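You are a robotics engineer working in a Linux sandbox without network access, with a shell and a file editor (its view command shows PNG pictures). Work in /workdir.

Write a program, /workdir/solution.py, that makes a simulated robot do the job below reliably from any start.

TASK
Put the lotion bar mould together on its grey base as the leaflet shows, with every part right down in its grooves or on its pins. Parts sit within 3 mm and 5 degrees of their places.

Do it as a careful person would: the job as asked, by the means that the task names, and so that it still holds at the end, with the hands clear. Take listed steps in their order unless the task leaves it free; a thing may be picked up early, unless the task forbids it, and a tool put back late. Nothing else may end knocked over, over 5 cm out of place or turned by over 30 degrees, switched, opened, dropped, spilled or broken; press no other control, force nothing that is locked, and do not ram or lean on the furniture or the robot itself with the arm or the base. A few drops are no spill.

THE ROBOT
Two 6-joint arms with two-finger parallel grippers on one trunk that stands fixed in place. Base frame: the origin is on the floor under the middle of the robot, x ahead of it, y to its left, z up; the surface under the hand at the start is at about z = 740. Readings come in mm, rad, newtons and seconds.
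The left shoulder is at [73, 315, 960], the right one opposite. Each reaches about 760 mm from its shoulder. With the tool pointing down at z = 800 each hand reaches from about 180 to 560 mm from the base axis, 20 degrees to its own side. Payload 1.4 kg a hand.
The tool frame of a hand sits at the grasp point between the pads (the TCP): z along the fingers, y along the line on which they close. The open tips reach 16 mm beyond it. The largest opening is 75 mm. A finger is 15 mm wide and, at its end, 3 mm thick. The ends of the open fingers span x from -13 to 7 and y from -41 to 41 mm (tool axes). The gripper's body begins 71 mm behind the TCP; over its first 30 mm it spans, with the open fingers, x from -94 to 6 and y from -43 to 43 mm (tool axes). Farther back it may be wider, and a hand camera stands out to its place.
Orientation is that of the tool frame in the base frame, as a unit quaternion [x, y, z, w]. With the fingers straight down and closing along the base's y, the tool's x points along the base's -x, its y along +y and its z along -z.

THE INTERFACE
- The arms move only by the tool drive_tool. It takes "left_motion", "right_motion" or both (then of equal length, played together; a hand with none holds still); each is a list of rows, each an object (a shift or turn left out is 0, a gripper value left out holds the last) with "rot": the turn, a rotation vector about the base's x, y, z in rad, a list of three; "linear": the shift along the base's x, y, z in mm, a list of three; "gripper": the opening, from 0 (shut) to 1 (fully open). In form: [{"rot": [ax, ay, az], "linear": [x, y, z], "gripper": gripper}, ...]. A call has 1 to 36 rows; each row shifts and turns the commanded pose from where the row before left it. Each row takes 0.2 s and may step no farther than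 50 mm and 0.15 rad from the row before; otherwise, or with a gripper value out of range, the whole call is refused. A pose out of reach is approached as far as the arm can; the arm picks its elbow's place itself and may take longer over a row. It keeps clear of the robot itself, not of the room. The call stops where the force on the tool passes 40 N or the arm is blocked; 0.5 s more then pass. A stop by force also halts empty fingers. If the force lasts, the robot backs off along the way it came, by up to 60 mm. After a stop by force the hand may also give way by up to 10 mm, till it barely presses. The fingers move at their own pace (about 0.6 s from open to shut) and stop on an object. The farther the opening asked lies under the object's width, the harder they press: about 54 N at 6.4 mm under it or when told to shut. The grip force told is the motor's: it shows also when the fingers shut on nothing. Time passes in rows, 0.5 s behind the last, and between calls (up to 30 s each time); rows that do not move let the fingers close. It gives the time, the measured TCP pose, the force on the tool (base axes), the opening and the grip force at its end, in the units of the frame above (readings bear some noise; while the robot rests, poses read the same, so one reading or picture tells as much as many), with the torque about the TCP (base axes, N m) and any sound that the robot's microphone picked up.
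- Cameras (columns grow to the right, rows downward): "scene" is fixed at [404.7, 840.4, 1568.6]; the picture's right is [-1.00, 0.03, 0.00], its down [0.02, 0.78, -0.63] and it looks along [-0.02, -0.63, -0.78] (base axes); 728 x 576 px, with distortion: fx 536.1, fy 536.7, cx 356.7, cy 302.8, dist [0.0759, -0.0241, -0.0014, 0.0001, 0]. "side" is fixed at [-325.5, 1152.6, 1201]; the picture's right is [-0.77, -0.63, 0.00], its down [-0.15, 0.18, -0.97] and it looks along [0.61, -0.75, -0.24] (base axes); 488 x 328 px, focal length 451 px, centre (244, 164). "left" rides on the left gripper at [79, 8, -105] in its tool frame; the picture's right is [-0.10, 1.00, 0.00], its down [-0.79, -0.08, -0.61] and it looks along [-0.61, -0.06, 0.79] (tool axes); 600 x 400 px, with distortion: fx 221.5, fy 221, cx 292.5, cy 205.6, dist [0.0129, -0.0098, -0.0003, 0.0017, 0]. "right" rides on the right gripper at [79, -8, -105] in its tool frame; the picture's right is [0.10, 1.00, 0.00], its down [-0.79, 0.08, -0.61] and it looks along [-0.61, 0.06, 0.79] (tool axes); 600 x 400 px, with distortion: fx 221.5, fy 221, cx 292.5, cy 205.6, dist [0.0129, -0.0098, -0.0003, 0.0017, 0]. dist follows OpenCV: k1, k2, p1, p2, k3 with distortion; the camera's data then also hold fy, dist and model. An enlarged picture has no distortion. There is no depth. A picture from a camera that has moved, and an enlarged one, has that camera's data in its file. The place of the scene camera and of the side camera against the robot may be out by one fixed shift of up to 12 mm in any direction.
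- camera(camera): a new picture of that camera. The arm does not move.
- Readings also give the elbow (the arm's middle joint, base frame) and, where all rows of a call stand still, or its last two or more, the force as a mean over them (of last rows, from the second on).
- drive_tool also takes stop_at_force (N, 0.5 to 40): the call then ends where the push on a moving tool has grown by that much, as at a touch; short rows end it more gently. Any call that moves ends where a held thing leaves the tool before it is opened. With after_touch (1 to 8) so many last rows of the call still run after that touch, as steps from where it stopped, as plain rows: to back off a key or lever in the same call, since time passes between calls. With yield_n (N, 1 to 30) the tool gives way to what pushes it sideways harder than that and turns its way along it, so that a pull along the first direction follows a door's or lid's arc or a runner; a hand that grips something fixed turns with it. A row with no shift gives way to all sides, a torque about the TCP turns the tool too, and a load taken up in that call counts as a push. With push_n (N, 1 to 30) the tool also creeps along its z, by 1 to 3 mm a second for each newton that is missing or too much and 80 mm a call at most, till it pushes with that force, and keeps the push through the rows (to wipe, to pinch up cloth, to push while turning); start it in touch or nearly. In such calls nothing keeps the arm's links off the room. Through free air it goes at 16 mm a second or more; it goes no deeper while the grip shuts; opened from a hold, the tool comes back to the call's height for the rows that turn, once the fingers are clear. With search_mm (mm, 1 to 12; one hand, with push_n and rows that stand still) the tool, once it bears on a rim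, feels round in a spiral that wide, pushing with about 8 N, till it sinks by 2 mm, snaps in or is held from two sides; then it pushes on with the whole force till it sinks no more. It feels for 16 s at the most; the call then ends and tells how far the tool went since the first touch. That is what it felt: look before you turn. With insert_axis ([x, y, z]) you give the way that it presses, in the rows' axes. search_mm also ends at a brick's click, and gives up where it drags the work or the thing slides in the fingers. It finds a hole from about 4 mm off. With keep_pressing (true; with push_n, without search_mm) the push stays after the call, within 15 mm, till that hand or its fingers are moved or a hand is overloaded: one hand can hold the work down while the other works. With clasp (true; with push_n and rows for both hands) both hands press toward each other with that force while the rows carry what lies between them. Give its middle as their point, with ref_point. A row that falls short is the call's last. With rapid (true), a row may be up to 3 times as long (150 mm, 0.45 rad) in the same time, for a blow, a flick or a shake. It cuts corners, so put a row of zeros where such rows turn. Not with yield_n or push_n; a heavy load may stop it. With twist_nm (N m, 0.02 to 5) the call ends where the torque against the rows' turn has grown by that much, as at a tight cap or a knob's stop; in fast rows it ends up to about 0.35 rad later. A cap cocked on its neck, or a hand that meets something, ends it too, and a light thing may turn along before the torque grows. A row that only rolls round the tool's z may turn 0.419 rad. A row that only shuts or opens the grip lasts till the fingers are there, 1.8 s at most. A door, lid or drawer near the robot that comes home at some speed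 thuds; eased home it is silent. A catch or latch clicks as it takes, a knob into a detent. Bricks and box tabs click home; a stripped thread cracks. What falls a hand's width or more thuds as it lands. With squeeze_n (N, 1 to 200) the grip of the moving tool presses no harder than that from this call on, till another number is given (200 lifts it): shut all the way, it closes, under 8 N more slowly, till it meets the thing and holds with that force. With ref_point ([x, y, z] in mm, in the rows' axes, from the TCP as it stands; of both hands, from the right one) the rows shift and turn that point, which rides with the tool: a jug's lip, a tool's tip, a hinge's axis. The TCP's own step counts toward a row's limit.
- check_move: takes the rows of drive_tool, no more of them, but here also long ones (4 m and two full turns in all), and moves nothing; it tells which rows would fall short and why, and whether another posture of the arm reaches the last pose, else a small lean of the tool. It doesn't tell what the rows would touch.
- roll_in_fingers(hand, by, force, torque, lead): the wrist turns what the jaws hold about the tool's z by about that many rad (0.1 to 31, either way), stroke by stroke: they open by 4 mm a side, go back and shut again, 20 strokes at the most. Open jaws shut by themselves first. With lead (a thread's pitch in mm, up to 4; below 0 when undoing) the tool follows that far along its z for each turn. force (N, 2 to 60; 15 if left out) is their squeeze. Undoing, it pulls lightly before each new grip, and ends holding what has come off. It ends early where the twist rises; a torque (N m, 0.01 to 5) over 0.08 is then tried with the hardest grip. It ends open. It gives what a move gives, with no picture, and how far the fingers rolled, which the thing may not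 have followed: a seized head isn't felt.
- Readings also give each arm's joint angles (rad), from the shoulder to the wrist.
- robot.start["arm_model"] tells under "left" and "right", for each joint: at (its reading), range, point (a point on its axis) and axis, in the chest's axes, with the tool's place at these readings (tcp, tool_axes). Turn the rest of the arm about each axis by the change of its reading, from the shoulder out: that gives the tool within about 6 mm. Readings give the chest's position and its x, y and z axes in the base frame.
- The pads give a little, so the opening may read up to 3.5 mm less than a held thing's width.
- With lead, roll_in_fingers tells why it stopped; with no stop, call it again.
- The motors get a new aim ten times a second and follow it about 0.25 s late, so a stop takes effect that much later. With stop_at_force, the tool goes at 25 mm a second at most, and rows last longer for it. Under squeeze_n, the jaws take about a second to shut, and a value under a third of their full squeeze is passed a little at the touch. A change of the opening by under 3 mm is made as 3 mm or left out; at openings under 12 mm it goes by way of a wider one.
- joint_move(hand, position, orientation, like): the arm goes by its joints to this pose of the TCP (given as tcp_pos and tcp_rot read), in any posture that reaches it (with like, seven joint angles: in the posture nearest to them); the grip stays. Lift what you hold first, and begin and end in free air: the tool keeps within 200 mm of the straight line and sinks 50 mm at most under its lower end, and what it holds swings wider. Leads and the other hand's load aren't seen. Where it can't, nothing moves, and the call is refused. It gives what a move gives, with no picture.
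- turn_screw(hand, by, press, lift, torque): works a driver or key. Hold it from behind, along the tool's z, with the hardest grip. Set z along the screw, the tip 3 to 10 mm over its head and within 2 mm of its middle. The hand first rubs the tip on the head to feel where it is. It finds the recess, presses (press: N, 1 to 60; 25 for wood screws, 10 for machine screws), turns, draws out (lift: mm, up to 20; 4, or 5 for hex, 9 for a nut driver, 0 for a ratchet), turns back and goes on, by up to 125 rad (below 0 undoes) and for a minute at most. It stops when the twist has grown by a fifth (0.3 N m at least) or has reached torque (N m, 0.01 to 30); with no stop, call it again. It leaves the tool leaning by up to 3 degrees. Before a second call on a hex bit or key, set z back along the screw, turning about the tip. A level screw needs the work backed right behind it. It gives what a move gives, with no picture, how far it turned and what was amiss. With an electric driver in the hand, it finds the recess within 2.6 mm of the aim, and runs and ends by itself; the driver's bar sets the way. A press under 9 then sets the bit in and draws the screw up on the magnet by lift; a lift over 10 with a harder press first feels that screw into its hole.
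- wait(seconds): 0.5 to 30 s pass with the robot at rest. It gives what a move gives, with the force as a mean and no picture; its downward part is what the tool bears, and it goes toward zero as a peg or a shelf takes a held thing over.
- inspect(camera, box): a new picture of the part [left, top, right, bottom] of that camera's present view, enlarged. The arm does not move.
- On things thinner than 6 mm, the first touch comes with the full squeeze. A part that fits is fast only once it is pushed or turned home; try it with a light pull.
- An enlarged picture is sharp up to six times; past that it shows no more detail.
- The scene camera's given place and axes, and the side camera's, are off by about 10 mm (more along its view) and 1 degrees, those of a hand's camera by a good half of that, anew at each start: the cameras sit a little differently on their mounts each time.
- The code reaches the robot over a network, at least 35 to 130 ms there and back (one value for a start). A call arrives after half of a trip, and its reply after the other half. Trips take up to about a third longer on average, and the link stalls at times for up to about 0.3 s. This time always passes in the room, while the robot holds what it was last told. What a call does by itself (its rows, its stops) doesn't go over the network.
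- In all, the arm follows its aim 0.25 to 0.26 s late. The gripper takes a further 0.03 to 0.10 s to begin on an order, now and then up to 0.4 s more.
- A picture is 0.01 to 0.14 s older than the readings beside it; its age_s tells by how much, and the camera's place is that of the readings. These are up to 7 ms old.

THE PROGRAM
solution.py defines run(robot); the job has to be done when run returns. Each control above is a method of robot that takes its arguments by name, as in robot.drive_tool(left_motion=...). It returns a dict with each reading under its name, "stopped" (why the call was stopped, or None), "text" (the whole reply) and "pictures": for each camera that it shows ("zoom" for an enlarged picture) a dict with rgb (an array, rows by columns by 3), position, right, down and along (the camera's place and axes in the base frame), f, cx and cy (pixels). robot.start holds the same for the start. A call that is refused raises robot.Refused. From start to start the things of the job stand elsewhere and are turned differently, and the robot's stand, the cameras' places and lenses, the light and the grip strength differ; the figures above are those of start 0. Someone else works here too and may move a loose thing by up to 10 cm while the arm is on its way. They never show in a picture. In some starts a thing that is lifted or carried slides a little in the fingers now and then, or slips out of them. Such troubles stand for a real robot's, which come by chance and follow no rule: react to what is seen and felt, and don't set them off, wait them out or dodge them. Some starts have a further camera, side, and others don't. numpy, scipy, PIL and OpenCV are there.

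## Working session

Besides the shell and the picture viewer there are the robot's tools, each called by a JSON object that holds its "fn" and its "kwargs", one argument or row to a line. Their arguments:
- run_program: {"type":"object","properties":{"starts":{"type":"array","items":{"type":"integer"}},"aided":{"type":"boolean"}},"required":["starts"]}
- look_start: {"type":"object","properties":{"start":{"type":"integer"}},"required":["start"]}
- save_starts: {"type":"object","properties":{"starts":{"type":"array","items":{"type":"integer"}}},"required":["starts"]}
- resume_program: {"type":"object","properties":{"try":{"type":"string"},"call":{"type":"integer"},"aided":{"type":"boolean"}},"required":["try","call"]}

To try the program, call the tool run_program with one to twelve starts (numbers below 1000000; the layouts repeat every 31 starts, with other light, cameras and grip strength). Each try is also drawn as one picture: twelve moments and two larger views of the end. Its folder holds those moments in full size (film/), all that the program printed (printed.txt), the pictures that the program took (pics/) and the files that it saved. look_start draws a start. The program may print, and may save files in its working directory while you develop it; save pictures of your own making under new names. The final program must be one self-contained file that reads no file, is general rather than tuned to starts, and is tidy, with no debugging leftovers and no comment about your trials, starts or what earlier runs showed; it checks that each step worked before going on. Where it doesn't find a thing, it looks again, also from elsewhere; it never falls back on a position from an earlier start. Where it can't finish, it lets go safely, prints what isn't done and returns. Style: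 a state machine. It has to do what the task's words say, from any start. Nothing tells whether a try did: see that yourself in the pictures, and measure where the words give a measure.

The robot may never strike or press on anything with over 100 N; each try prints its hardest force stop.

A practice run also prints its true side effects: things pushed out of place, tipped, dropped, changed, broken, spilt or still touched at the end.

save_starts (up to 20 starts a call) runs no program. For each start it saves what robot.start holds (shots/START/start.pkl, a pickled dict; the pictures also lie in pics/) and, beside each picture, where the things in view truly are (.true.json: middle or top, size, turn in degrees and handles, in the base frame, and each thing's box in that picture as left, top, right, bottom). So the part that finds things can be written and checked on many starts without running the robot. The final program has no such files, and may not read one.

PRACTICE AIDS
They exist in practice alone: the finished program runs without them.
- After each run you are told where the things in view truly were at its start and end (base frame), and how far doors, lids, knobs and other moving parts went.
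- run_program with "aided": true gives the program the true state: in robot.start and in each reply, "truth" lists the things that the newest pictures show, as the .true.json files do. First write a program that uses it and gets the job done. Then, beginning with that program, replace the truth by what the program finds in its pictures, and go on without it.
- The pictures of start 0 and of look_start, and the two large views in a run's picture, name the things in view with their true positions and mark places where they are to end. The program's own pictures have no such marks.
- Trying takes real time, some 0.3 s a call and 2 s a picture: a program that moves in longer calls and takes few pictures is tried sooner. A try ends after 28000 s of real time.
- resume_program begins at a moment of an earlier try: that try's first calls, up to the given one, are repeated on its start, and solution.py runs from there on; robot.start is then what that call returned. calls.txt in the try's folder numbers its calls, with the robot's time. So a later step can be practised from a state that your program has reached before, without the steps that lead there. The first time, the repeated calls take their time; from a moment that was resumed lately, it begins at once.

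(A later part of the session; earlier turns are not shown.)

```bash
cd /workdir; cat src/h_skills.py
```

```text
# ------------------------------------------------------------------ moving about and looking

CRUISE_HEIGHT = 100.0


def corners_of(body):
    return apply(body.pose(), body.shape.corners)


class Mover:
    """Takes the hands from place to place, over the kit and out of each other's way."""

    def __init__(self, scene):
        self.scene, self.arms = scene, scene.arms
        self.out = set()

    def floor(self):
        return self.scene.board.pose()[2, 3] + CRUISE_HEIGHT

    def travel(self, goals, opening=None, staying=()):
        """Bring each arm named to its goal, or straight over it; any other one retires."""
        for arm in self.out - set(goals) - set(staying):
            self.retire(arm)
        self.out |= set(goals)
        if goals:
            drive({arm: arm.rows_along(arm.high_path(goal, self.floor()), opening) for arm, goal in goals.items()})

    def retire(self, arm):
        drive({arm: arm.rows_along(arm.high_path(arm.aside, self.floor()))})
        self.out.discard(arm)

    def servo(self, arm, target, tolerance, part):
        """Move and look at a part until the tool is at a target that is worked out anew after each look."""
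        for _ in range(3):
            arm.glide(target())
            self.watch(arm, part)
            if gap_between(arm.pose(), target(), [(-20, 0, FINGERTIP), (20, 0, FINGERTIP)]) < tolerance:
                return

    def watch(self, arm, part, focus=None):
        self.scene.look(arm.camera, corners_of(part) if focus is None else focus)
        if part.refuted():
            part.lost = not isinstance(part.parent, Arm)
            raise Trouble(f"the {part.shape.name} is not where it was")

    def park(self):
        """Swing both arms out to the sides, where they hide nothing from the fixed camera."""
        goals = {arm: tool_at_tip(shift(110, 555 * arm.side, self.floor() + 110) @ turned(z=40 * arm.side), 0)
                 for arm in self.arms}
        self.travel({arm: goal for arm, goal in goals.items() if gap_between(arm.pose(), goal, np.zeros(3)) > 30})
        self.out.clear()

    def viewpoint(self, arm, spot, aside=0):
        """A pose from which a hand's camera sees a spot of the board beyond the fingertips, or None."""
        spot = apply(self.scene.board.pose(), (*spot, 0))
        away = spot - arm.kinematics.points[0]
        heading = turned(z=np.arctan2(away[1], away[0]) / DEG + aside)
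        for back, height, lean in ((50, 140, 10), (90, 140, 20), (130, 140, 28), (180, 150, 36)):
            tool = tool_at_tip(shift(*spot) @ heading @ shift(-back, 0, height), lean)
            if strain(arm, [tool]) < 20 and self.scene.clearance(apply(tool, gripper_points(arm.side, FULL_OPENING))) > 14:
                return tool
        return None

    def peer(self, spot, aside):
        """Look at a spot of the board from one side; tells whether a hand could get there."""
        y = apply(self.scene.board.pose(), (*spot, 0))[1]
        for arm in sorted(self.arms, key=lambda arm: -arm.side * y):
            tool = self.viewpoint(arm, spot, aside)
            if tool is not None:
                self.travel({arm: tool}, FULL_OPENING)
                self.scene.look(arm.camera, self.scene.area(spot, 120, 120))
                return True
        return False


# ------------------------------------------------------------------ taking and leaving a part

def drawn_back(tool, distance):
    return shift(*distance * retreat(tool)) @ tool


def close_on(scene, arm, part, grasp, approach):
    """Shut the fingers; from then on the part lies flat against the pads, midway between them."""
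    arm.grip(0)
    if not arm.feels(grasp.width):
        raise Trouble(f"the fingers did not close on the {part.shape.name}")
    part.rebase(arm)
    part.local = inverse(grasp.local) @ approach @ part.local
    part.loosen((0.5, 1.5, 0.5), (2, 1, 2), inverse(part.local) @ PAD)
    arm.held, arm.grasp = part, grasp
    flush = part.local @ grasp.local
    rows = adjoint(inverse(PAD)) @ arm.against(part)
    scene.belief.observe(rows[[1, 3, 5]], (apply(flush, PAD[:3, 3])[1], *turn_of(flush)[[0, 2]]),
                         (0.5, 0.6 * DEG, 0.6 * DEG))


def take(mover, pick):
    """Grasp the part and draw it straight up. On a thin part the fingertips first feel for the ground."""
    arm, part, grasp = pick.arm, pick.part, pick.grasp

    def above(height):
        return lambda: drawn_back(part.pose() @ pick.approach, height)

    mover.travel({arm: above(grasp.depth + 40)()}, pick.opening)
    part.loosen(0.7, 0.7)
    mover.watch(arm, part)
    mover.servo(arm, above(grasp.depth + 9), 2.6, part)
    mover.servo(arm, above(0), 2.0, part)
    if grasp.depth < 10:
        arm.glide(above(-2.5)(), pace=1.5, free=False)
    close_on(mover.scene, arm, part, grasp, pick.approach)
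    mover.watch(arm, part)
    arm.glide(shift(z=16) @ arm.pose(), pace=4, free=False)


def leave(mover, arm, drop):
    """Let the arm relax, open the fingers a little and draw them up. The part may sink by up to drop mm."""
    scene, part = mover.scene, arm.held
    arm.glide(arm.pose(), free=False)
    scene.jostle()
    scene.look(arm.camera, corners_of(part))
    part.rebase(scene.base)
    arm.held = None
    arm.grip(max(arm.grasp.width + 8, 13))
    part.local = shift(z=-drop / 2) @ part.local
    part.loosen((0.5, 0.5, 0.2 + drop / 2), (1, 0.1 + drop / 4, 1))
    scene.jostle()
    scene.look(arm.camera, corners_of(part))
    arm.glide(drawn_back(arm.pose(), arm.grasp.depth + 12))
    part.loosen((0.5, 0.5, 0.2), (1, 0.2, 1))
    mover.watch(arm, part)


def set_down(mover, arm, goal):
    """Lower the held part on to a rest, given in the base's frame."""
    part = arm.held

    def above(height):
        return lambda: shift(z=height) @ mover.scene.base.pose() @ goal @ inverse(part.local)

    mover.travel({arm: above(0)()})
    mover.scene.look(arm.camera, corners_of(part))
    mover.servo(arm, above(8), 2.5, part)
    arm.glide(above(-2)(), pace=2.5, free=False)
    mover.watch(arm, part)
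    if gap_between(part.pose(), mover.scene.base.pose() @ goal, part.shape.middle) > 12:
        raise Trouble(f"the {part.shape.name} does not come to rest")


def hand_over(mover, giver, offer, grasp):
    """Hold the part out in the air, and take it from there with the other hand."""
    scene, part, taker = mover.scene, giver.held, mover.scene.other(giver)

    def behind(distance):
        return lambda: part.pose() @ grasp.local @ shift(z=-distance)

    mover.travel({giver: offer})
    mover.watch(giver, part)
    mover.travel({taker: behind(Planner.RUN_UP)()}, grasp.width + 18, staying=[giver])
    scene.look(taker.camera, corners_of(part))
    for distance, tolerance in ((grasp.depth + 12, 3.0), (0, 2.5)):
        mover.servo(taker, behind(distance), tolerance, part)
    close_on(scene, taker, part, grasp, grasp.local)
    giver.held = None
    giver.grip(giver.grasp.width + 14)
    part.loosen(1.0, 1.5)
    giver.glide(giver.pose() @ shift(z=-giver.grasp.depth - 45), pace=6)
    mover.watch(taker, part)


# ------------------------------------------------------------------ fitting a part

def swirl(place, count):
    """Poses that ease a part up from a place where it hangs, and go once round it under a growing push."""
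    angles = 2.4 * count + np.arange(9) * np.pi / 3
    radii = min(2.5 + count, 6) * np.array([0.5, 1, 1, 1, 1, 1, 1, 0.7, 0])
    heights = (2, -1, -2, -2.5, -3, -3.5, -4, -4.5, -3 - 2 * min(count, 4))
    return [shift(*offset) @ place for offset in zip(radii * np.cos(angles), radii * np.sin(angles), heights)]


class Fitter:
    """Brings the held part to a goal in the base's frame, looking after every move."""

    def __init__(self, mover, arm, goal):
        self.mover, self.scene, self.arm, self.goal = mover, mover.scene, arm, goal
        self.part = arm.held

    def place(self):
        """Where the part is, in the frame of its goal."""
        return inverse(self.scene.base.pose() @ self.goal) @ self.part.pose()

    def tool_for(self, place):
        return self.scene.base.pose() @ self.goal @ place @ inverse(self.part.local)

    def jostle(self):
        self.scene.jostle()

    def focus(self):
        return corners_of(self.part)

    def move(self, *places, pace=2.5, free=False):
        self.arm.glide(*map(self.tool_for, places), pace=pace, free=free)
        if not free:
            self.jostle()
        self.mover.watch(self.arm, self.part, self.focus())

    def arrive(self):
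        self.mover.travel({self.arm: self.tool_for(np.eye(4))})
        self.mover.watch(self.arm, self.part)

    def hover(self, place, tolerance):
        """Come to rest at a pose in free air; place is a function that gives it."""
        for _ in range(4):
            self.move(place(), pace=6, free=True)
            if gap_between(self.place(), place(), self.part.shape.corners) < tolerance:
                return

    def height(self, end):
        """How high an end (-1 or 1) of the part's underside is over its goal."""
        return apply(self.place(), (end * self.part.shape.high[0], 0, 0))[2]

    def push_home(self, leeway):
        """Press the part down and swirl it where it hangs; tells whether it got down.

        Fingertips that reach below a bar stop short on the wall, and the bar drops the last bit.
        A part that still hangs after a swirl, by less than the leeway, is likewise left to its own weight.
        """
        floor, hung = max(0.0, 3.5 - tip_of(inverse(self.part.local))[2]), 0
        for count in range(9):
            before = self.place()[2, 3]
            self.move(*swirl(shift(z=before), hung) if hung else [shift(z=0.6 * floor - 3)], pace=3.5)
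            if max(self.height(-1), self.height(1)) < max(floor + 1, leeway * (1 if count else 0.6)):
                return True
            height = self.place()[2, 3]
            hung = 0 if hung and height < before - 2 else hung + 1
            if hung > (2 if height < 12 else 4):
                break
        return False


class PostFitter(Fitter):
    """Dips one corner of a post into the socket, slides it to the socket's corner, and stands the post up."""

    DEPTH = BASE_TOP - SOCKET_FLOOR

    def tilted(self, aside, height, tilt=4.0):
        return (shift(aside - POST_HALF, aside - POST_HALF, self.DEPTH + height) @ turned(tilt, -tilt)
                @ shift(POST_HALF, POST_HALF))

    def has_entered(self):
        return self.place()[2, 3] < self.DEPTH - 2.5

    def fit(self):
        self.arrive()
        self.move(self.tilted(1.0, 14), pace=10, free=True)
        for count in range(9):
            self.hover(lambda: self.tilted(1.0, 4), 1.8)
            self.move(self.tilted(1.0, -3), self.tilted(-2.5, -4), self.tilted(-1.5, -7, 1.0), pace=1.5)
            if count and not self.has_entered():
                self.move(*swirl(shift(z=self.place()[2, 3] - 2), count // 2), pace=3.5)
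            if self.has_entered() and self.push_home(4.0):
                return
            self.move(shift(z=self.DEPTH + 5 - self.place()[2, 3]) @ self.place())
        raise Trouble("the post does not find its socket")


class SpanFitter(Fitter):
    """Enters the near end of a long part (-1, the camera's side) into its support, then the far end (1).

    The supports lean outwards easily, so an end can also come down beside its groove and wedge them apart.
    """

    # The height of the supports' mouths; how far the near end first keeps back, and the far end up; the leeway.
    WAYS = {WALL: (WALL_HEIGHT, 1.5, 15, 4.5), TEAL: (WALL_HEIGHT, 0.8, 15, 9.0), PINK: (WALL_HEIGHT, 0.8, 15, 9.0),
            BAR: (PIN_TOP - POST_TOP, 0.0, 9, 4.5)}

    def __init__(self, mover, arm, goal):
        super().__init__(mover, arm, goal)
        self.entry, self.back_off, self.rise, self.leeway = self.WAYS[self.part.shape]
        self.grooved = self.part.shape is not BAR

    def support(self, end):
        shape, spot = WALL if self.part.shape in (TEAL, PINK) else POST, apply(self.goal, (end * SOCKET_AT, 0, 0))
        return min((body for body in self.scene.mould() if body.shape is shape),
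                   key=lambda body: np.linalg.norm(body.seat[:3, 3] - spot))

    def mouth(self, end):
        """The middle of a support where the part enters it, as the support now leans."""
        support = self.support(end)
        return apply(inverse(self.goal) @ support.local @ inverse(support.seat) @ self.goal, (end * SOCKET_AT, 0, self.entry))

    def bites(self, end, least):
        """Whether an end reaches at least so many mm into its groove."""
        level = np.clip(self.entry - self.height(end), 0, self.entry)
        tip = apply(self.place(), (end * self.part.shape.high[0], 0, level))
        return not self.grooved or WALL_HALF - end * (self.mouth(end)[0] - tip[0]) > least

    def jostle(self):
        super().jostle()
        support = self.support(-1)
        if self.grooved:
            support.loosen((0.2, 0.2, 0.05), (1.5, 1.5, 0.5) if support.shape is POST else (1, 0, 0.2))

    def focus(self):
        corners = self.part.shape.corners
        return np.r_[apply(self.part.pose(), corners[corners[:, 0] < 0]),
                     apply(self.scene.base.pose() @ self.goal, [self.mouth(-1), self.mouth(1)])]

    def entering(self, end, along, near, far):
        """The part with its ends so high over their mouths, and shifted along from the mouth of one end."""
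        start, span = self.mouth(-1), self.mouth(1) - self.mouth(-1)
        x = self.mouth(end)[0] - (end + 1) * SOCKET_AT + along
        return (shift(x, start[1], self.entry + near) @ turned(z=np.arctan2(span[1], span[0]) / DEG)
                @ turned(y=(near - far) / (2 * SOCKET_AT) / DEG) @ shift(SOCKET_AT))

    def enter(self, end, goal, tries):
        """Push to a goal that has one end of the part inside its support; tells whether that end went down."""
        for count in range(tries):
            hanging = shift(z=self.height(end) - apply(goal, (end * self.part.shape.high[0], 0, 0))[2]) @ goal
            self.move(*swirl(hanging, count) if count else [], goal, pace=3.5 if count else 2.5)
            if self.height(end) < self.entry - 2.5:
                return True
        return False

    def line_up(self):
        """Bring the far end over its mouth; tells whether the near end has kept to its groove."""
        wiggle, lag = [np.eye(4)], np.zeros(2)
        for _ in range(4):
            goal = self.entering(1, -0.4 * self.grooved, -7, 5)
            nudged = goal @ shift(lag[0] - SOCKET_AT) @ turned(z=lag[1] / (2 * SOCKET_AT) / DEG) @ shift(SOCKET_AT)
            self.move(*(offset @ nudged for offset in wiggle))
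            error = (apply(goal, (SOCKET_AT, 0, 0)) - apply(self.place(), (SOCKET_AT, 0, 0)))[:2]
            if not self.bites(-1, 1.5):
                wiggle, lag = [shift(-1.5, 3), shift(-1.5, -3), np.eye(4)], np.zeros(2)
            elif abs(error).max() > 1.15:
                wiggle, lag = [np.eye(4)], lag + 0.5 * np.clip(error, -1.5, 1.5)
            else:
                break
        return self.bites(-1, 1.5)

    def fit(self):
        self.arrive()
        for _ in range(4):
            self.hover(lambda: self.entering(-1, self.back_off, 4, 4 + self.rise), 2.2)
            if (self.enter(-1, self.entering(-1, self.back_off, -6, self.rise - 6), 2) and self.line_up()
                    and self.enter(1, self.entering(1, -0.4 * self.grooved, -8 - 1.5 * self.grooved, -6), 3)
                    and self.push_home(self.leeway) and self.bites(-1, 1.15) and self.bites(1, 0.9)):
                return
            self.move(shift(z=self.entry + 5 - min(self.height(-1), self.height(1))) @ self.place())
        raise Trouble(f"the {self.part.shape.name} does not go in")


# ------------------------------------------------------------------ sliding the base

def slide_base(mover, contacts, way_in, goal):
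    """Set both shut hands against the base and slide it along the board's x to a goal.

    contacts holds each tool's pose in the base's frame; way_in is the last shift towards it.
    """
    scene, arms, base = mover.scene, mover.arms, mover.scene.base
    sense = np.sign(goal[0, 3] - base.local[0, 3])

    def move(place, rows):
        drive({arm: arm.rows_along([arm.solve(blend(arm.pose(), place @ contacts[arm], share)) for share in eased(rows)])
               for arm in arms})

    def look():
        for arm in arms:
            scene.look(arm.camera)

    def hands():
        return sum(tip_of(arm.pose()) for arm in arms) / 2

    mover.travel({arm: base.pose() @ shift(*-way_in) @ contacts[arm] for arm in arms}, 0)
    look()
    for height, rows in ((12, 8), (0, 4)):
        move(base.pose() @ shift(*-way_in + (0, 0, height)), rows)
        look()
    unloaded = [arm.shortfall.copy() for arm in arms]
    move(base.pose(), 5)
    look()
    for arm in arms:
        touching = tip_of(inverse(base.pose()) @ arm.pose()) - tip_of(contacts[arm])
        contacts[arm] = shift(5 * sense, touching[1], touching[2]) @ contacts[arm]
    for _ in range(10):
        left = (goal[0, 3] - base.local[0, 3]) * sense
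        if left < 8:
            break
        before = hands()
        move(scene.board.pose() @ blend(base.local, goal, min(1.0, 30 / left)), 7)
        base.local = scene.on_board(shift(*(hands() - before)[:2]) @ base.pose())
        base.loosen((4, 3, 0.5), (0.3, 0.8, 1.5))
        with contextlib.suppress(Trouble):
            look()
    for arm, shortfall in zip(arms, unloaded):
        arm.shortfall, contacts[arm] = shortfall, inverse(base.pose()) @ arm.pose()
    move(base.pose() @ shift(*-way_in - (3 * sense, 0, 0)), 5)
    flat = shift(*base.local[:2, 3]) @ turned(z=heading_of(base.local))
    base.put(scene.board, flat, (3, 3, 0.1), (0.05, 0.05, 1.2))
    look()


def draw_base(mover, goal):
    """Hook a fingertip into each near socket and draw the base towards the robot."""
    contacts = {arm: tool_at_tip(shift(-SOCKET_AT, arm.side * SOCKET_AT, BASE_TOP - 9) @ turned(z=-90 * arm.side), 25)
                for arm in mover.arms}
    slide_base(mover, contacts, np.array([0, 0, -16.0]), goal)


def return_base(mover):
    """Push the base back to its place by its near side."""
    contacts = {arm: shift(-BASE_HALF - 3, arm.side * 85, 14) @ turned(y=-25) @ tool_at_tip(turned(z=-90 * arm.side), 18)
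                for arm in mover.arms}
    slide_base(mover, contacts, np.array([12.0, 0, 0]), np.eye(4))
```

```bash
cd /workdir; echo '{}' > dev/cfg.json; cp -r src /tmp/src_bak7; cat src/c_vision.py; cat dev/replay.py; cat dev/t_plan2.py
```

```text
# ------------------------------------------------------------------ the gripper, in the tool's axes

FULL_OPENING, FINGERTIP, FINGER_FRONT, PAD_HALF = 75.0, 16.0, 6.1, 7.5
# Sections through a finger: z, x of its slanted back, inner and outer face beyond half the opening.
FINGER = np.array([(15.5, -2.6, -0.4, 2.9), (8, -12.2, 0, 4.2), (0, -20.6, 0.4, 5.5), (-10.7, -29.6, 0.9, 7.3),
                   (-32, -47.6, 2, 16.1), (-50, -63, 2.9, 23.5), (-60, -94, 3, 25)])
PAD = shift(z=8)


def finger_sections(width, side):
    return np.array([[(x, side * (width / 2 + y), z) for x in (back, FINGER_FRONT) for y in (inner, outer)]
                     for z, back, inner, outer in FINGER])


def finger_outline(width):
    """The edges at which a hand's own camera sees its open fingers against the background."""
    edges = []
    for side in (-1, 1):
        sections = finger_sections(width, side)[:5]
        edges += [(a[k], b[k]) for a, b in zip(sections, sections[1:]) for k in (0, 3)]
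        edges.append([(FINGER_FRONT, side * (width / 2 + y), FINGERTIP) for y in (0, 2.4)])
    return Shape("fingers", edges, [])


def gripper_pieces(width):
    """Convex pieces, as corner points, that together cover the gripper."""
    half = max(52.0, width / 2 + 27)
    pieces = [np.array(list(itertools.product((-94, 8), (-half, half), (-54, -100))), float)]
    for side in (-1, 1):
        sections = finger_sections(width, side)
        pieces += [np.r_[a, b] for a, b in zip(sections, sections[1:])]
    return pieces


# ------------------------------------------------------------------ pictures

def to_pixels(points, focal, centre):
    return points[:, :2] / np.maximum(points[:, 2:], 1.0) * focal + centre


class View:
    """An undistorted picture. Points are given in the camera's axes; to_camera leads there from
    the frame of reference, which is the camera's own unless several views are used together."""

    def __init__(self, picture):
        self.image = cv2.GaussianBlur(np.asarray(picture["rgb"], np.float32), (0, 0), 0.8)
        self.focal = picture["f"]
        self.centre = np.array([picture["cx"], picture["cy"]]) - 0.5
        self.size = np.array(self.image.shape[1::-1])
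        self.to_camera = np.eye(4)
        self.covered = np.zeros(self.image.shape[:2], np.uint8)

    def project(self, points):
        return to_pixels(points, self.focal, self.centre)

    def cover(self, pieces):
        for piece in pieces:
            corners = np.clip(np.round(self.project(piece)), -3e4, 3e4).astype(np.int32)
            cv2.fillConvexPoly(self.covered, cv2.convexHull(corners), 1)
        reach = 2 * int(1.5 + self.focal / 150) + 1
        self.covered = cv2.dilate(self.covered, np.ones((reach, reach), np.uint8))

    def shows(self, points):
        pixels = self.project(points)
        inside = (points[:, 2] > 15) & (pixels > 4).all(1) & (pixels < self.size - 5).all(1)
        columns, rows = pixels[inside].round().astype(int).T
        inside[inside] = self.covered[rows, columns] == 0
        return inside

    def colours(self, pixels):
        pixels = pixels.astype(np.float32)
        return cv2.remap(self.image, pixels[..., 0], pixels[..., 1], cv2.INTER_LINEAR,
                         borderMode=cv2.BORDER_REPLICATE)

    def contrast_across(self, pixels, normals, radius):
        """The colour gradient along each normal, at whole pixels from -radius to radius."""
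        line = pixels[:, None] + np.arange(-radius - 1, radius + 2)[None, :, None] * normals[:, None]
        aside = 1.5 * normals[:, None, ::-1] * (1, -1)
        colours = sum(self.colours(line + k * aside) for k in (-1, 0, 1))
        return np.linalg.norm(colours[:, 2:] - colours[:, :-2], axis=2) / 6


def nearest_peaks(contrast):
    """Offset from the middle and height of the peak in each row that is both near and clear."""
    radius = contrast.shape[1] // 2
    offsets = np.arange(1 - radius, radius)
    left, middle, right = contrast[:, :-2], contrast[:, 1:-1], contrast[:, 2:]
    merit = ((middle > left) & (middle >= right)) * np.minimum(middle, 10) * np.exp(-1.5 * (offsets / radius) ** 2)
    best = np.arange(len(contrast)), merit.argmax(1)
    a, b, c = left[best], middle[best], right[best]
    fraction = np.clip(0.5 * (a - c) / np.minimum(a - 2 * b + c, -1e-6), -0.5, 0.5)
    return offsets[best[1]] + fraction, np.where(merit[best] > 0, b, 0)


def crosses(origin, ends, boxes):
    """Whether the line from the origin to each end runs through one of the boxes."""
    rays = ends - origin
    scale = 1 / np.where(abs(rays) < 1e-9, 1e-9, rays)[:, None]
    first, second = (boxes[:, 0] + 0.06 - origin) * scale, (boxes[:, 1] - 0.06 - origin) * scale
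    enter, leave = np.minimum(first, second).max(2), np.maximum(first, second).min(2)
    return ((leave > np.maximum(enter, 0)) & (enter < 1)).any(1)


class Samples:
    """Points on those edges of the first few shapes that a view should show; all shapes may hide them."""

    SPACING = 6.0

    def __init__(self, view, shapes, places, count):
        self.view = view
        seen = view.to_camera @ np.array(places)
        outlines = [shape.edges_from(inverse(place)[:3, 3]) for shape, place in zip(shapes[:count], seen)]
        owner = np.repeat(np.arange(count), list(map(len, outlines)))
        edges, ends = np.concatenate(outlines), np.concatenate(list(map(apply, seen, outlines)))
        length = np.linalg.norm(view.project(ends[:, 0]) - view.project(ends[:, 1]), axis=1)
        counts = np.where(length > 2.5, np.clip(np.ceil(length / self.SPACING), 1, 150), 0).astype(int)
        edge = np.repeat(np.arange(len(edges)), counts)
        share = ((np.arange(len(edge)) - (np.cumsum(counts) - counts)[edge] + 0.5) / counts[edge])[:, None]
        points = ends[edge, 0] * (1 - share) + ends[edge, 1] * share
        keep = np.flatnonzero(view.shows(points))
        for shape, place in zip(shapes, seen):
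            to_shape = inverse(place)
            eye, local = to_shape[:3, 3], apply(to_shape, points[keep])
            behind = crosses(eye, local, np.array([[shape.low, shape.high]]))
            behind[behind] = crosses(eye, local[behind], shape.boxes)
            keep = keep[~behind]
        edge, share = edge[keep], share[keep]
        self.owner = owner[edge]
        self.points = edges[edge, 0] * (1 - share) + edges[edge, 1] * share
        self.tangents = edges[edge, 1] - edges[edge, 0]
        self.place(places)
        self.weights = np.where(self._crowded(), 0.1, 1.0)

    def place(self, places):
        """Project the points anew; rows say how far each moves for a twist in the frame of reference."""
        places = (self.view.to_camera @ np.array(places))[self.owner]
        points = np.einsum("nij,nj->ni", places[:, :3, :3], self.points) + places[:, :3, 3]
        tangents = np.einsum("nij,nj->ni", places[:, :3, :3], self.tangents)
        self.pixels = self.view.project(points)
        along = self.view.project(points + 1e-4 * tangents) - self.pixels
        self.normals = along[:, ::-1] * (-1, 1) / (np.linalg.norm(along, axis=1)[:, None] + 1e-15)
        depth = np.maximum(points[:, 2:], 1.0)
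        pull = np.c_[self.normals, -(self.normals * points[:, :2] / depth).sum(1)] * self.view.focal / depth
        self.rows = np.c_[pull, np.cross(points, pull)] @ adjoint(self.view.to_camera)

    def _crowded(self):
        """Points whose edge runs so close beside another that the picture merges the two."""
        a, b = cKDTree(self.pixels).query_pairs(5.0, output_type="ndarray").T
        apart = abs(((self.pixels[a] - self.pixels[b]) * self.normals[a]).sum(1))
        close = (abs((self.normals[a] * self.normals[b]).sum(1)) > 0.9) & (apart > 0.5) & (apart < 3.5)
        return np.isin(np.arange(len(self.pixels)), np.r_[a[close], b[close]])

    def contrast(self, radius, chosen=slice(None)):
        pixels = self.pixels[chosen]
        if not len(pixels):
            return np.zeros((0, 2 * radius + 1), np.float32)
        return self.view.contrast_across(pixels, self.normals[chosen], radius)


def crosswise(normals):
    """Which edges run across the way that most of them run in the picture."""
    main = np.linalg.eigh(normals.T @ normals)[1][:, 1]
    return abs(normals @ main) < 0.6


def best_offset(contrast, rows, weights, rng):
    """The draw z from a unit normal prior for which the shifts rows @ z land best on contrast."""
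    radius = contrast.shape[1] // 2
    edginess = contrast / (contrast + 5)
    edginess = (edginess - edginess.mean(1, keepdims=True)) * weights[:, None] * min(1.0, 150 / weights.sum())
    starts = np.arange(len(rows)) * contrast.shape[1]
    mean, root = np.zeros(6), np.eye(6)
    for blur in (radius / 10, radius / 14, radius / 20, radius / 40, 0, 0):
        table = cv2.GaussianBlur(edginess, (0, 1), max(0.7, blur)).ravel()
        draws = mean + rng.standard_normal((300 + 40 * radius, 6)) @ root.T
        draws[0] = mean
        cells = np.clip((draws @ rows.T).astype(np.float32) + radius + 0.5, 0, 2 * radius).astype(np.int32)
        merit = table[cells + starts].sum(1) - 0.25 * (draws ** 2).sum(1)
        elite = draws[np.argsort(-merit)[:24]]
        mean, root = elite[:3].mean(0), np.linalg.cholesky(np.cov(elite.T) + 1e-6 * np.eye(6))
    return mean
"""offline replay of the estimator over recorded pick..release sequences"""
from dbg import *
import prog, harness, glob, sys, re, json, os
from prog import *
@functools.cache
def index(run):
    calls=[int(l.split()[0]) for l in open(run+'/calls.txt') if 'inspect' in l]
    return dict(zip(calls,sorted((f[:-5] for f in glob.glob(run+'/pics/*_zoom.json')),key=lambda f:int(f.split('/')[-1].split('_')[0]))))
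def pic(run,n):
    f=index(run)[n]; p=json.load(open(f+'.json')); p['rgb']=np.array(Image.open(f+'.png').convert('RGB')); return p
def episodes(run,kinds):
    L=open(run+'/log.txt').read().split('\n'); out=[]; cur=None
    for l in L:
        m=re.match(r'\[(\d+)\] +(\w+) ?(\w*)',l)
        if not m: continue
        n=int(m.group(1))
        if m.group(2)=='STATE':
            st=m.group(3)
            if st=='pick': cur=dict(run=run,n=n,looks=[],name=l.split(' at ')[0].split(None,6)[-1],fit=None,line=l)
            elif cur and st=='fit': cur['fit']=n
            elif cur and st in('release','recover'):
                cur['end']=st
                if cur['fit'] and any(k in cur['name'] for k in kinds): out.append(cur)
                cur=None
            elif st in('set_down','hand_over'): cur=None
        elif cur and m.group(2)=='look': cur['looks'].append((n,float(re.search(r' w(-?[\d.]+)\s*$',l).group(1))))
    return out
def feed(arm,p,w):
    reading=camera_pose(p)@inverse(arm.camera.mount); j=np.zeros(7); j[Kinematics.JOINTS]=arm.kinematics.solve(reading); r=turn_of(reading); a=np.linalg.norm(r)
    arm.note({arm.name+'_joint angles':j,arm.name+'_width':w,arm.name+'_tcp_pos':reading[:3,3],arm.name+'_tcp_rot':[*(r/a*np.sin(a/2)),np.cos(a/2)]})
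def replay(e,most=99,each=None):
    run=e['run']; A=harness.load(f"{run}/ck/{e['n']:04d}_pick.pkl"); S=A.scene; P=A.errand; arm,part=P.arm,P.part; cam=arm.camera
    if PREP: PREP(A)
    cam.region_around=lambda p:0; part.loosen(.7,.7); k=0
    for n,w in e['looks']:
        ps=[pic(run,n-1),pic(run,n)]; it=iter(ps)
        def picture(region=None):
            p=next(it); arm.reading=camera_pose(p)@inverse(cam.mount); return View(p)
        cam.picture=picture
        if not arm.held and w<P.grasp.width+2:
            arm.grip=lambda o:feed(arm,ps[0],w); close_on(S,arm,part,P.grasp,P.approach)
        else: feed(arm,ps[0],w)
        if n>e['fit']:
            if not k:
                M=harness.load(f"{run}/ck/{e['fit']:04d}_fit.pkl").move; part.rebase(arm,M.relabel)
            k+=1
            if k>2: S.jostle()
        S.look(cam,0)
        place=inverse(S.base.pose()@M.goal)@part.pose() if k else None
        if each: each(n,S,part,place)
        if k>=most: break
    return place,part
PREP=None
if __name__=='__main__':
    exec(sys.argv[3] if len(sys.argv)>3 else '')
    Z=[]
    for run in sorted(glob.glob('/workdir/runs/'+sys.argv[1])):
        es=episodes(run,sys.argv[2].split(',')); seen=0; out=[]
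        for e in es:
            if abs(float(e['line'].split(' at (')[1].split()[1]))<110: continue
            if e['end']!='release' and 'start1' not in run[-6:]: continue
            place,part=replay(e,99 if e['end']=='release' else 6); z=[apply(place,(s*part.shape.high[0],0,0))[2] for s in(-1,1)]; Z.append(z)
            out.append('%s%d(%.1f %.1f x%.1f)'%(e['name'][0],e['n'],*z,place[0,3]))
        print(run.split('_')[-1],*out,flush=True)
    Z=np.array(Z); print('mean',Z.mean(0),'rms',np.sqrt((Z**2).mean(0)),'max',abs(Z).max())
from t_plan import *
def plan(S,parts,seats,pick=max):
    for th in (False,True):
        ks=[k for k in (Planner(S,x,th).pick(parts) for x in seats) if k.cost<np.inf]
        if ks: return pick(ks,key=lambda k:k.cost),th
    raise Trouble('no plan')
def carry(S,k,out):
    arm,g=k.arm,k.grasp
    for _ in range(3):
        for th in (False,True):
            m=Planner(S,k.seat,th).onward(arm,k.part,g.local,g.width)
            if m.cost<np.inf: break
        else: raise Trouble('no route')
        if m.state!='hand_over': break
        arm,g=S.other(arm),m.grasp; out.append('H')
    k.part.put(S.base,m.goal,1,1); return m.state=='fit'
if __name__=='__main__':
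  for s in ([int(a) for a in sys.argv[1:]] or range(31)):
    S,bx,by=world(s); out=[]; t=time.time()
    try:
      for shape,seats in STEPS:
        parts=[p for p in S.parts if p.shape is shape]; seats=list(seats); out.append('|'); keep=None
        while seats:
            k,th=plan(S,[keep.part] if keep else parts,[keep.seat] if keep else seats); keep=k
            out.append('T'*th+desc(k))
            if carry(S,k,out): seats=[x for x in seats if x is not k.seat]; parts.remove(k.part); keep=None
            else: out.append('rest')
            if len(out)>45: raise Trouble('loop')
    except Trouble as e: out.append(str(e))
    print(s,int(bx),int(by),' '.join(out),'t%.0f'%(time.time()-t),flush=True)
```

```bash
cd /workdir; cat src/d_filter.py; cat dev/harness.py
```

```text
# ------------------------------------------------------------------ what is known, and how well

class Belief:
    """The covariance of the errors of all frames; each frame owns some of its columns."""

    def __init__(self):
        self.frames = []
        self.covariance = np.zeros((0, 0))

    def enrol(self, frame, deviations):
        start = len(self.covariance)
        self.frames.append(frame)
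        self.covariance = np.pad(self.covariance, (0, len(deviations)))
        columns = np.arange(start, len(self.covariance))
        self.loosen(columns, deviations)
        return columns

    def loosen(self, columns, deviations):
        self.covariance[columns, columns] += np.square(deviations)

    def reset(self, columns, deviations):
        self.covariance[columns, :] = self.covariance[:, columns] = 0
        self.loosen(columns, deviations)

    def correct(self, step):
        for frame in self.frames:
            frame.correct(step[frame.columns])

    def after(self, information, covariance=None):
        covariance = self.covariance if covariance is None else covariance
        result = np.linalg.solve(np.eye(len(covariance)) + covariance @ information, covariance)
        return (result + result.T) / 2

    def observe(self, rows, errors, deviations):
        """Take in a measurement of rows @ (all errors)."""
        weighted = rows.T / np.square(deviations)
        self.covariance = self.after(weighted @ rows)
        self.correct(self.covariance @ weighted @ errors)

    def save(self):
        return self.covariance.copy(), [dict(vars(frame)) for frame in self.frames]

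    def restore(self, saved):
        self.covariance = saved[0].copy()
        for frame, state in zip(self.frames, saved[1]):
            vars(frame).update(state)


class Frame:
    """An uncertain pose relative to a parent frame."""

    def __init__(self, belief, parent, local, deviations):
        self.belief, self.parent, self.local = belief, parent, local
        self.columns = belief.enrol(self, deviations)

    def pose(self):
        return self.local if self.parent is None else self.parent.pose() @ self.local

    def jacobian(self):
        """The frame's twist in the world for a unit of each error."""
        result = np.zeros((6, len(self.belief.covariance))) if self.parent is None else self.parent.jacobian()
        result[:, self.columns] += adjoint(self.pose())
        return result

    def correct(self, step):
        self.local = self.local @ pose(step[:3], step[3:])

    def loosen(self, mm, degrees, axes=np.eye(4)):
        """Allow for a move along and about some axes, given in the frame's own."""
        root = adjoint(axes) * spread(mm, degrees)
        self.belief.covariance[np.ix_(self.columns, self.columns)] += root @ root.T

    def deviations(self):
        return np.sqrt(np.maximum(self.belief.covariance[self.columns, self.columns], 0))

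    def put(self, parent, local, mm, degrees):
        self.parent, self.local = parent, local
        self.belief.reset(self.columns, spread(mm, degrees))

    def against(self, other):
        """The frame's twist against another one, in its own axes, for a unit of each error."""
        return adjoint(inverse(self.pose())) @ (self.jacobian() - other.jacobian())

    def rattle(self, rest, mm, degrees, memory=0.9):
        """The frame may have moved anywhere within its play around a pose of rest."""
        self.local = blend(rest, self.local, memory)
        self.belief.covariance[self.columns, :] *= memory
        self.belief.covariance[:, self.columns] *= memory
        self.belief.loosen(self.columns, spread(mm, degrees) * np.sqrt(1 - memory ** 2))

    def rebase(self, parent, relabel=np.eye(4)):
        """Hang the frame on another parent, and turn its axes, without losing what is known."""
        place = self.pose() @ relabel
        change = np.eye(len(self.belief.covariance))
        change[self.columns] = adjoint(inverse(place)) @ (self.jacobian() - parent.jacobian())
        self.belief.covariance = change @ self.belief.covariance @ change.T
        self.parent, self.local = parent, inverse(parent.pose()) @ place


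class Body(Frame):
    """A thing with a shape. After a look, shown counts its edge points in view,
    and match is the share of them that the pictures bear out."""

    def __init__(self, belief, shape, parent, local, deviations):
        super().__init__(belief, parent, local, deviations)
        self.shape = shape
        self.shown, self.match = 0, 0.0
        self.lost, self.seat = False, None

    def in_view(self):
        return self.shown > 30

    def in_full_view(self):
        return self.shown > 80

    def refuted(self):
        return self.in_view() and self.match < Fit.GOOD_MATCH


def agreement(bodies):
    """How many edge points of some bodies were in view, and the share of them that was borne out."""
    shown = sum(body.shown for body in bodies)
    return shown, sum(body.shown * body.match for body in bodies) / max(shown, 1e-9)


class Fit:
    """Brings the belief about some bodies into line with views that share a frame of reference."""

    GOOD_MATCH = 0.4
    PIXEL_NOISE = 0.6

    def __init__(self, belief, reference, views, bodies, screens=()):
        self.belief, self.reference, self.views, self.bodies = belief, reference, views, bodies
        self.screens = list(screens)
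        self.rng = np.random.default_rng(0)
        self.moved = np.zeros(len(belief.covariance))
        self.left_open, self.borne_out = belief.covariance, None
        self._sample()

    def run(self, anchors):
        """Align the anchors as one piece, then each other body, then polish all together."""
        others = [body for body in self.bodies if body not in anchors]
        for group in [anchors] + [[body] for body in others]:
            self._search(group)
        self._sample()
        for radius in (5, 4):
            self._polish(radius, self.bodies)
        self._grade()
        trusted = [body for body in self.bodies if body.match >= 0.8 * self.GOOD_MATCH]
        for radius in (3, 3):
            information = self._polish(radius, trusted)
        self._grade()
        self.belief.covariance = self.belief.after(information)

    def _places(self):
        to_reference = inverse(self.reference.pose())
        return [to_reference @ body.pose() for body in self.bodies + self.screens]

    def _sample(self):
        shapes, places = [body.shape for body in self.bodies + self.screens], self._places()
        self.samples = [Samples(view, shapes, places, len(self.bodies)) for view in self.views]

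    def _relative(self, body):
        """The body's twist against the frame of reference, in that frame's axes, for a unit of each error."""
        return adjoint(inverse(self.reference.pose())) @ (body.jacobian() - self.reference.jacobian())

    def _move(self, step):
        self.belief.correct(step)
        self.moved += step
        places = self._places()
        for samples in self.samples:
            samples.place(places)

    def _search(self, group):
        owners, narrowing = [self.bodies.index(body) for body in group], 1.0
        while True:
            chosen = [np.flatnonzero(np.isin(samples.owner, owners)) for samples in self.samples]
            count = sum(map(len, chosen))
            if count < 12:
                return
            chosen = [indices[::1 + count // 350] for indices in chosen]
            rows, normals = (np.concatenate([getattr(samples, name)[k] for samples, k in zip(self.samples, chosen)])
                             for name in ("rows", "normals"))
            across = crosswise(normals)
            weights = np.where(across, np.clip(0.5 * len(rows) / (across.sum() + 1), 1, 4), 1)
            relative = self._relative(group[0])
            root = np.linalg.cholesky(relative @ self.left_open @ relative.T + np.diag(spread(0.02, 0.01) ** 2))
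            doubt = np.percentile(np.linalg.norm(rows @ root, axis=1), 80) * narrowing
            if doubt > 1:
                radius = int(min(60, 3 * doubt + 3))
                contrast = np.concatenate([s.contrast(radius, k) for s, k in zip(self.samples, chosen)])
                offset = narrowing * best_offset(contrast, narrowing * rows @ root, weights, self.rng)
                self._move(self.left_open @ relative.T @ np.linalg.solve(root.T, offset))
            if doubt < 7:
                break
            narrowing *= 0.4
            self._sample()
        self.left_open = self.belief.after(relative.T @ rows.T @ rows @ relative / 25, self.left_open)

    def gather(self, name):
        return np.concatenate([getattr(samples, name) for samples in self.samples])

    def _match(self, radius):
        """For all points: the offset of the nearest edge, and how that edge stands out."""
        contrast = np.concatenate([samples.contrast(8) for samples in self.samples])
        offsets, heights = nearest_peaks(contrast[:, 8 - radius:9 + radius])
        return offsets, heights / np.minimum(1.5 + 2.5 * np.median(contrast, 1), 11)

    @staticmethod
    def _model_noise(shape, sight):
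        """The covariance of what no number of edge points averages out: a body's pose, and its size."""
        distance = np.linalg.norm(sight) / 100
        noise = np.diag(np.r_[spread(0.06 * distance, 0.05), np.full(3, 0.1)] ** 2) * (16 if shape is BOARD else 1)
        noise[:3, :3] += np.outer(sight, sight) * (0.001 * distance) ** 2
        return noise

    def _polish(self, radius, trusted):
        offsets, clearness = self._match(radius)
        weights = self.gather("weights") * np.clip(clearness / 1.5, 0, 1) ** 2 / (1 + (4 * offsets / radius) ** 2) ** 2
        owner, rows, points = self.gather("owner"), self.gather("rows"), self.gather("points")
        information, pull = np.zeros_like(self.belief.covariance), np.zeros_like(self.moved)
        for index, (body, place) in enumerate(zip(self.bodies, self._places())):
            own, shape = owner == index, body.shape
            if body in trusted and own.sum() >= 8:
                local = rows[own] @ adjoint(place)
                effects = np.c_[local, local[:, :3] * (points[own] - shape.middle) / (shape.high - shape.middle)]
                weighted = effects.T * weights[own] / self.PIXEL_NOISE ** 2
                noise = self._model_noise(shape, points[own].mean(0) - inverse(place)[:3, 3])
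                weighted = np.linalg.solve(np.eye(9) + weighted @ effects @ noise, weighted)[:6]
                relative = body.against(self.reference)
                information += relative.T @ (weighted @ local) @ relative
                pull += relative.T @ (weighted @ offsets[own])
        self._move(self.belief.after(information) @ (pull + information @ self.moved) - self.moved)
        return information

    def _grade(self):
        """Long edges also match a part that has slid along itself, so the others are judged apart."""
        offsets, clearness = self._match(3)
        self.borne_out = borne_out = (abs(offsets) < 1.2) & (clearness > 1)
        owner, weights = self.gather("owner"), self.gather("weights")
        for index, body in enumerate(self.bodies):
            own = owner == index
            across = np.sqrt(weights[own]) * np.concatenate([crosswise(s.normals[s.owner == index]) for s in self.samples])
            body.shown = weights[own].sum()
            body.match = min(weights[own] @ borne_out[own] / max(body.shown, 1e-9),
                             (across @ borne_out[own] + 2) / (across.sum() + 2) + 0.1)
"""dev only: runs prog with logging, checkpoints and overlays. config in /workdir/dev/cfg.json"""
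from dbg import *
import json, sys, io, traceback, os
import prog
from prog import DEG
SHAPES={n:getattr(prog,n) for n in 'BASE POST WALL TEAL PINK BAR BOARD'.split()}
class Proxy:
    def __init__(s,r,n): s.r=r; s.Refused=r.Refused; s.start=r.start; s.n=n; s.last=r.start; s.truth=r.start.get('truth'); s.spent={}; s.pics=[]
    def __getattr__(s,name):
        f=getattr(s.r,name)
        def g(**k):
            t=time.time(); t0=s.last.get('t',0); r=f(**k); s.n+=1; s.spent[name]=s.spent.get(name,0)+time.time()-t
            if 'left_tcp_pos' in r: s.last=r
            if r.get('truth'): s.truth=r['truth']
            if name=='inspect': s.pics=(s.pics+[r['pictures']['zoom']])[-2:]
            if r.get('stopped'): log('STOPPED',r['stopped'])
            return r
        return g
class P(pickle.Pickler):
    def persistent_id(s,o):
        if isinstance(o,Proxy): return 'robot'
        if isinstance(o,(prog.View,prog.Fit,prog.Finder)): return 'none'
        for n,v in SHAPES.items():
            if o is v: return n
class U(pickle.Unpickler):
    def persistent_load(s,i): return RB if i=='robot' else None if i=='none' else SHAPES[i]
def load(path): return U(open(path,'rb')).load()
RB=None; LOG=None; CFG={}; BEFORE=[None]
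def log(*a):
    if LOG: print('[%d]'%RB.n,*a,file=LOG,flush=True)
def vec(T): return '(%s | %s)'%(' '.join('%.1f'%v for v in T[:3,3]),' '.join('%.1f'%v for v in prog.turn_of(T)/DEG))
def wrap(cls,name,after):
    f=getattr(cls,name)
    def g(*a,**k):
        try: r=f(*a,**k)
        except prog.Trouble as e: after(e,*a,**k); raise
        after(r,*a,**k); return r
    setattr(cls,name,g)
def save_look(S,tag=''):
    ims=overlay(S.latest,1.0); W=np.concatenate([i[:576,:728] if S.camera.parent is None else i[:390,:590] for i in ims],1)
    Image.fromarray(W).save('look/%04d.jpg'%RB.n,quality=88)
    if CFG.get('raw') or S.camera.parent is None:
        pics=[dict(p,rgb=cv2.imencode('.png',np.ascontiguousarray(p['rgb']))[1]) for p in RB.pics[-len(S.views):]]
        if not os.path.exists('look/%04d.pkl'%RB.n): P(open('look/%04d.pkl'%RB.n,'wb')).dump(dict(pics=pics,scene=S,arm=S.camera.parent,before=BEFORE[0],reply={k:v for k,v in RB.last.items() if k not in('pictures','text')}))
def on_look(r,S,cam,*a,**k):
    arm=cam.parent
    log('  look',cam.name[0],'FAIL' if isinstance(r,Exception) else '',grades(S),*(['tip',prog.tip_of(prog.inverse(S.base.pose())@arm.pose()).round(1),'w%.1f'%arm.width] if arm else []),*([vec(S.base.local),RB.last[arm.name+'_ft_force']] if arm and arm.opening==0 and not arm.held else [])); save_look(S)
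def on_find(r,F,part,spot,*a,**k):
    log('  guess',part.shape.name,'near',np.round(spot),'score %.1f match %.2f par %.0f'%(r.score,r.match,r.parallax),vec(r.place),'mid',prog.apply(r.place,part.shape.middle).round(0))
    S=F.scene; b=S.belief.save(); part.put(S.board,r.place,.3,.3); fit=prog.Fit(S.belief,S.board,F.views,[part],S.bodies()); c=prog.apply(r.place,[part.shape.middle]); ims=[]
    for s,im in zip(fit.samples,overlay(fit,1.0)):
        if len(s.pixels)>5: v=s.view; ims.append(cv2.getRectSubPix(im,(400,300),tuple(np.clip(v.project(prog.apply(v.to_camera,c))[0],(200,150),v.size-(200,150)))))
    S.belief.restore(b)
    if ims: Image.fromarray(np.concatenate(ims[-4:],1)).save('look/%04d_guess%d.jpg'%(RB.n,S.parts.index(part)),quality=88)
def on_locate(r,S,*a,**k): log('  locate',S.camera.name,r,grades(S) if S.latest else ''); S.latest and save_look(S)
def bite(F,end):
    tip=prog.apply(F.place(),(end*F.part.shape.high[0],0,np.clip(F.entry-F.height(end),0,F.entry))); return 7.9-end*(F.mouth(end)[0]-tip[0])
def on_move(r,F,*places,**k): log('  move to',vec(places[-1]),'got',vec(F.place()),'hand',vec(prog.inverse(F.part.local)@prog.turned(y=180)),'m%.2f/%d'%(F.part.match,F.part.shown),'Fz',RB.last[F.arm.name+'_ft_force'][2],*(['bite %.1f %.1f'%(bite(F,-1),bite(F,1))] if getattr(F,'grooved',0) else []))
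def run(robot):
    global RB,LOG
    cfg=json.load(open('/workdir/dev/cfg.json')); os.makedirs('look',exist_ok=True); os.makedirs('ck',exist_ok=True); LOG=open('log.txt','w')
    CFG.update(cfg); wrap(prog.Scene,'photograph',lambda r,S,*a,**k:BEFORE.__setitem__(0,S.belief.save())); wrap(prog.Scene,'look',on_look); wrap(prog.Finder,'best_guess',on_find); wrap(prog.Fitter,'move',on_move); wrap(prog.Scene,'locate_base',on_locate); prog.print=lambda *a:(log('PRINT',*a),print(*a))
    if robot.start.get('t',0)>0:
        RB=Proxy(robot,int(os.path.basename(cfg['resume']).split('_')[0])); A=load(cfg['resume'])
        if cfg.get('state'): A.state=cfg['state']
    else: RB=Proxy(robot,0); A=prog.Assembly(RB)
    t0=time.time(); k=0
    if cfg.get('hook'): exec(open(cfg['hook']).read(),{'A':A,'RB':RB,'log':log,'vec':vec,'H':sys.modules[__name__],**vars(prog)})
    try:
        while A.state:
            P(open('ck/%04d_%s.pkl'%(RB.n,A.state),'wb')).dump(A)
            done=sum(p.seat is not None for p in A.scene.parts)
            if A.state==cfg.get('stop') and done>=cfg.get('stop_at',0) and k: break
            x=''
            if A.state=='pick':
                T=A.errand; x='%s %s at %s seat %s cost %.0f approach %s open %.0f depth %.0f'%(T.arm.name,T.part.shape.name,vec(A.scene.on_board(T.part.pose())),vec(T.seat),T.cost,vec(T.approach@prog.turned(y=180)),T.opening,T.grasp.depth)
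            if A.state in('set_down','hand_over'): x='%s cost %.0f'%(vec(A.move.goal),A.move.cost)
            log('STATE',A.state,'t=%.0f real=%.0f'%(RB.last['t'],time.time()-t0),x); A.step(); k+=1
    except Exception as e:
        log(traceback.format_exc()); print('EXC',repr(e))
    log('seated',' '.join(p.shape.name[0]+'%.1f'%(prog.inverse(p.seat)@p.local)[2,3] for p in A.scene.parts if p.seat is not None))
    print('calls',RB.n,'state',A.state,'seated',sum(p.seat is not None for p in A.scene.parts),'real %.0f'%(time.time()-t0),{k:round(v) for k,v in RB.spent.items()})
```

```bash
cd /workdir; cat dev/ed.py; for r in 7 11 4 8 10; do echo == $r; ls runs/032_start$r/ck | tail -12 | tr '\n' ' '; echo; grep -n "PRINT" runs/032_start$r/log.txt | tail -3 | cut -c1-160; done
```

```text
def sub(f,a,b,n=1):
    f='/workdir/'+f; s=open(f).read(); assert s.count(a)>=1,(f,a); open(f,'w').write(s.replace(a,b) if n==0 else s.replace(a,b,n))
def between(f,a,b,new):
    """replace from the start of a up to (not including) b"""
    f='/workdir/'+f; s=open(f).read(); i=s.index(a); j=s.index(b,i) if b else len(s); open(f,'w').write(s[:i]+new+s[j:])
== 7
0801_survey.pkl 0809_choose.pkl 0809_give_up.pkl 0809_let_go.pkl 0809_push_back.pkl 0809_recover.pkl 0830_survey.pkl 0840_choose.pkl 0840_finish.pkl 0840_give_up.pkl 0840_let_go.pkl 0840_report.pkl 
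525:[809] PRINT Trouble in state choose: no hand can bring a pink divider to its place
554:[840] PRINT Not done: 1 of 2 pink dividers are not in place.
555:[840] PRINT Not done: 2 of 2 lock bars are not in place.
== 11
0854_survey.pkl 0862_choose.pkl 0862_give_up.pkl 0862_let_go.pkl 0862_push_back.pkl 0862_recover.pkl 0889_survey.pkl 0898_choose.pkl 0898_finish.pkl 0898_give_up.pkl 0898_let_go.pkl 0898_report.pkl 
551:[862] PRINT Trouble in state choose: no hand can bring a pink divider to its place
584:[898] PRINT Not done: 2 of 2 pink dividers are not in place.
585:[898] PRINT Not done: 2 of 2 lock bars are not in place.
== 4
0810_survey.pkl 0818_choose.pkl 0818_give_up.pkl 0818_let_go.pkl 0818_push_back.pkl 0818_recover.pkl 0845_survey.pkl 0855_choose.pkl 0855_finish.pkl 0855_give_up.pkl 0855_let_go.pkl 0855_report.pkl 
557:[855] PRINT Not done: 1 of 2 teal dividers are not in place.
558:[855] PRINT Not done: 2 of 2 pink dividers are not in place.
559:[855] PRINT Not done: 2 of 2 lock bars are not in place.
== 8
0384_search.pkl 0390_choose.pkl 0390_give_up.pkl 0390_let_go.pkl 0390_push_back.pkl 0390_recover.pkl 0417_survey.pkl 0426_choose.pkl 0426_finish.pkl 0426_give_up.pkl 0426_let_go.pkl 0426_report.pkl 
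350:[426] PRINT Not done: 2 of 2 teal dividers are not in place.
351:[426] PRINT Not done: 2 of 2 pink dividers are not in place.
352:[426] PRINT Not done: 2 of 2 lock bars are not in place.
== 10
0332_survey.pkl 0340_choose.pkl 0340_give_up.pkl 0340_let_go.pkl 0340_push_back.pkl 0340_recover.pkl 0367_survey.pkl 0376_choose.pkl 0376_finish.pkl 0376_give_up.pkl 0376_let_go.pkl 0376_report.pkl 
285:[376] PRINT Not done: 2 of 2 teal dividers are not in place.
286:[376] PRINT Not done: 2 of 2 pink dividers are not in place.
287:[376] PRINT Not done: 2 of 2 lock bars are not in place.
```

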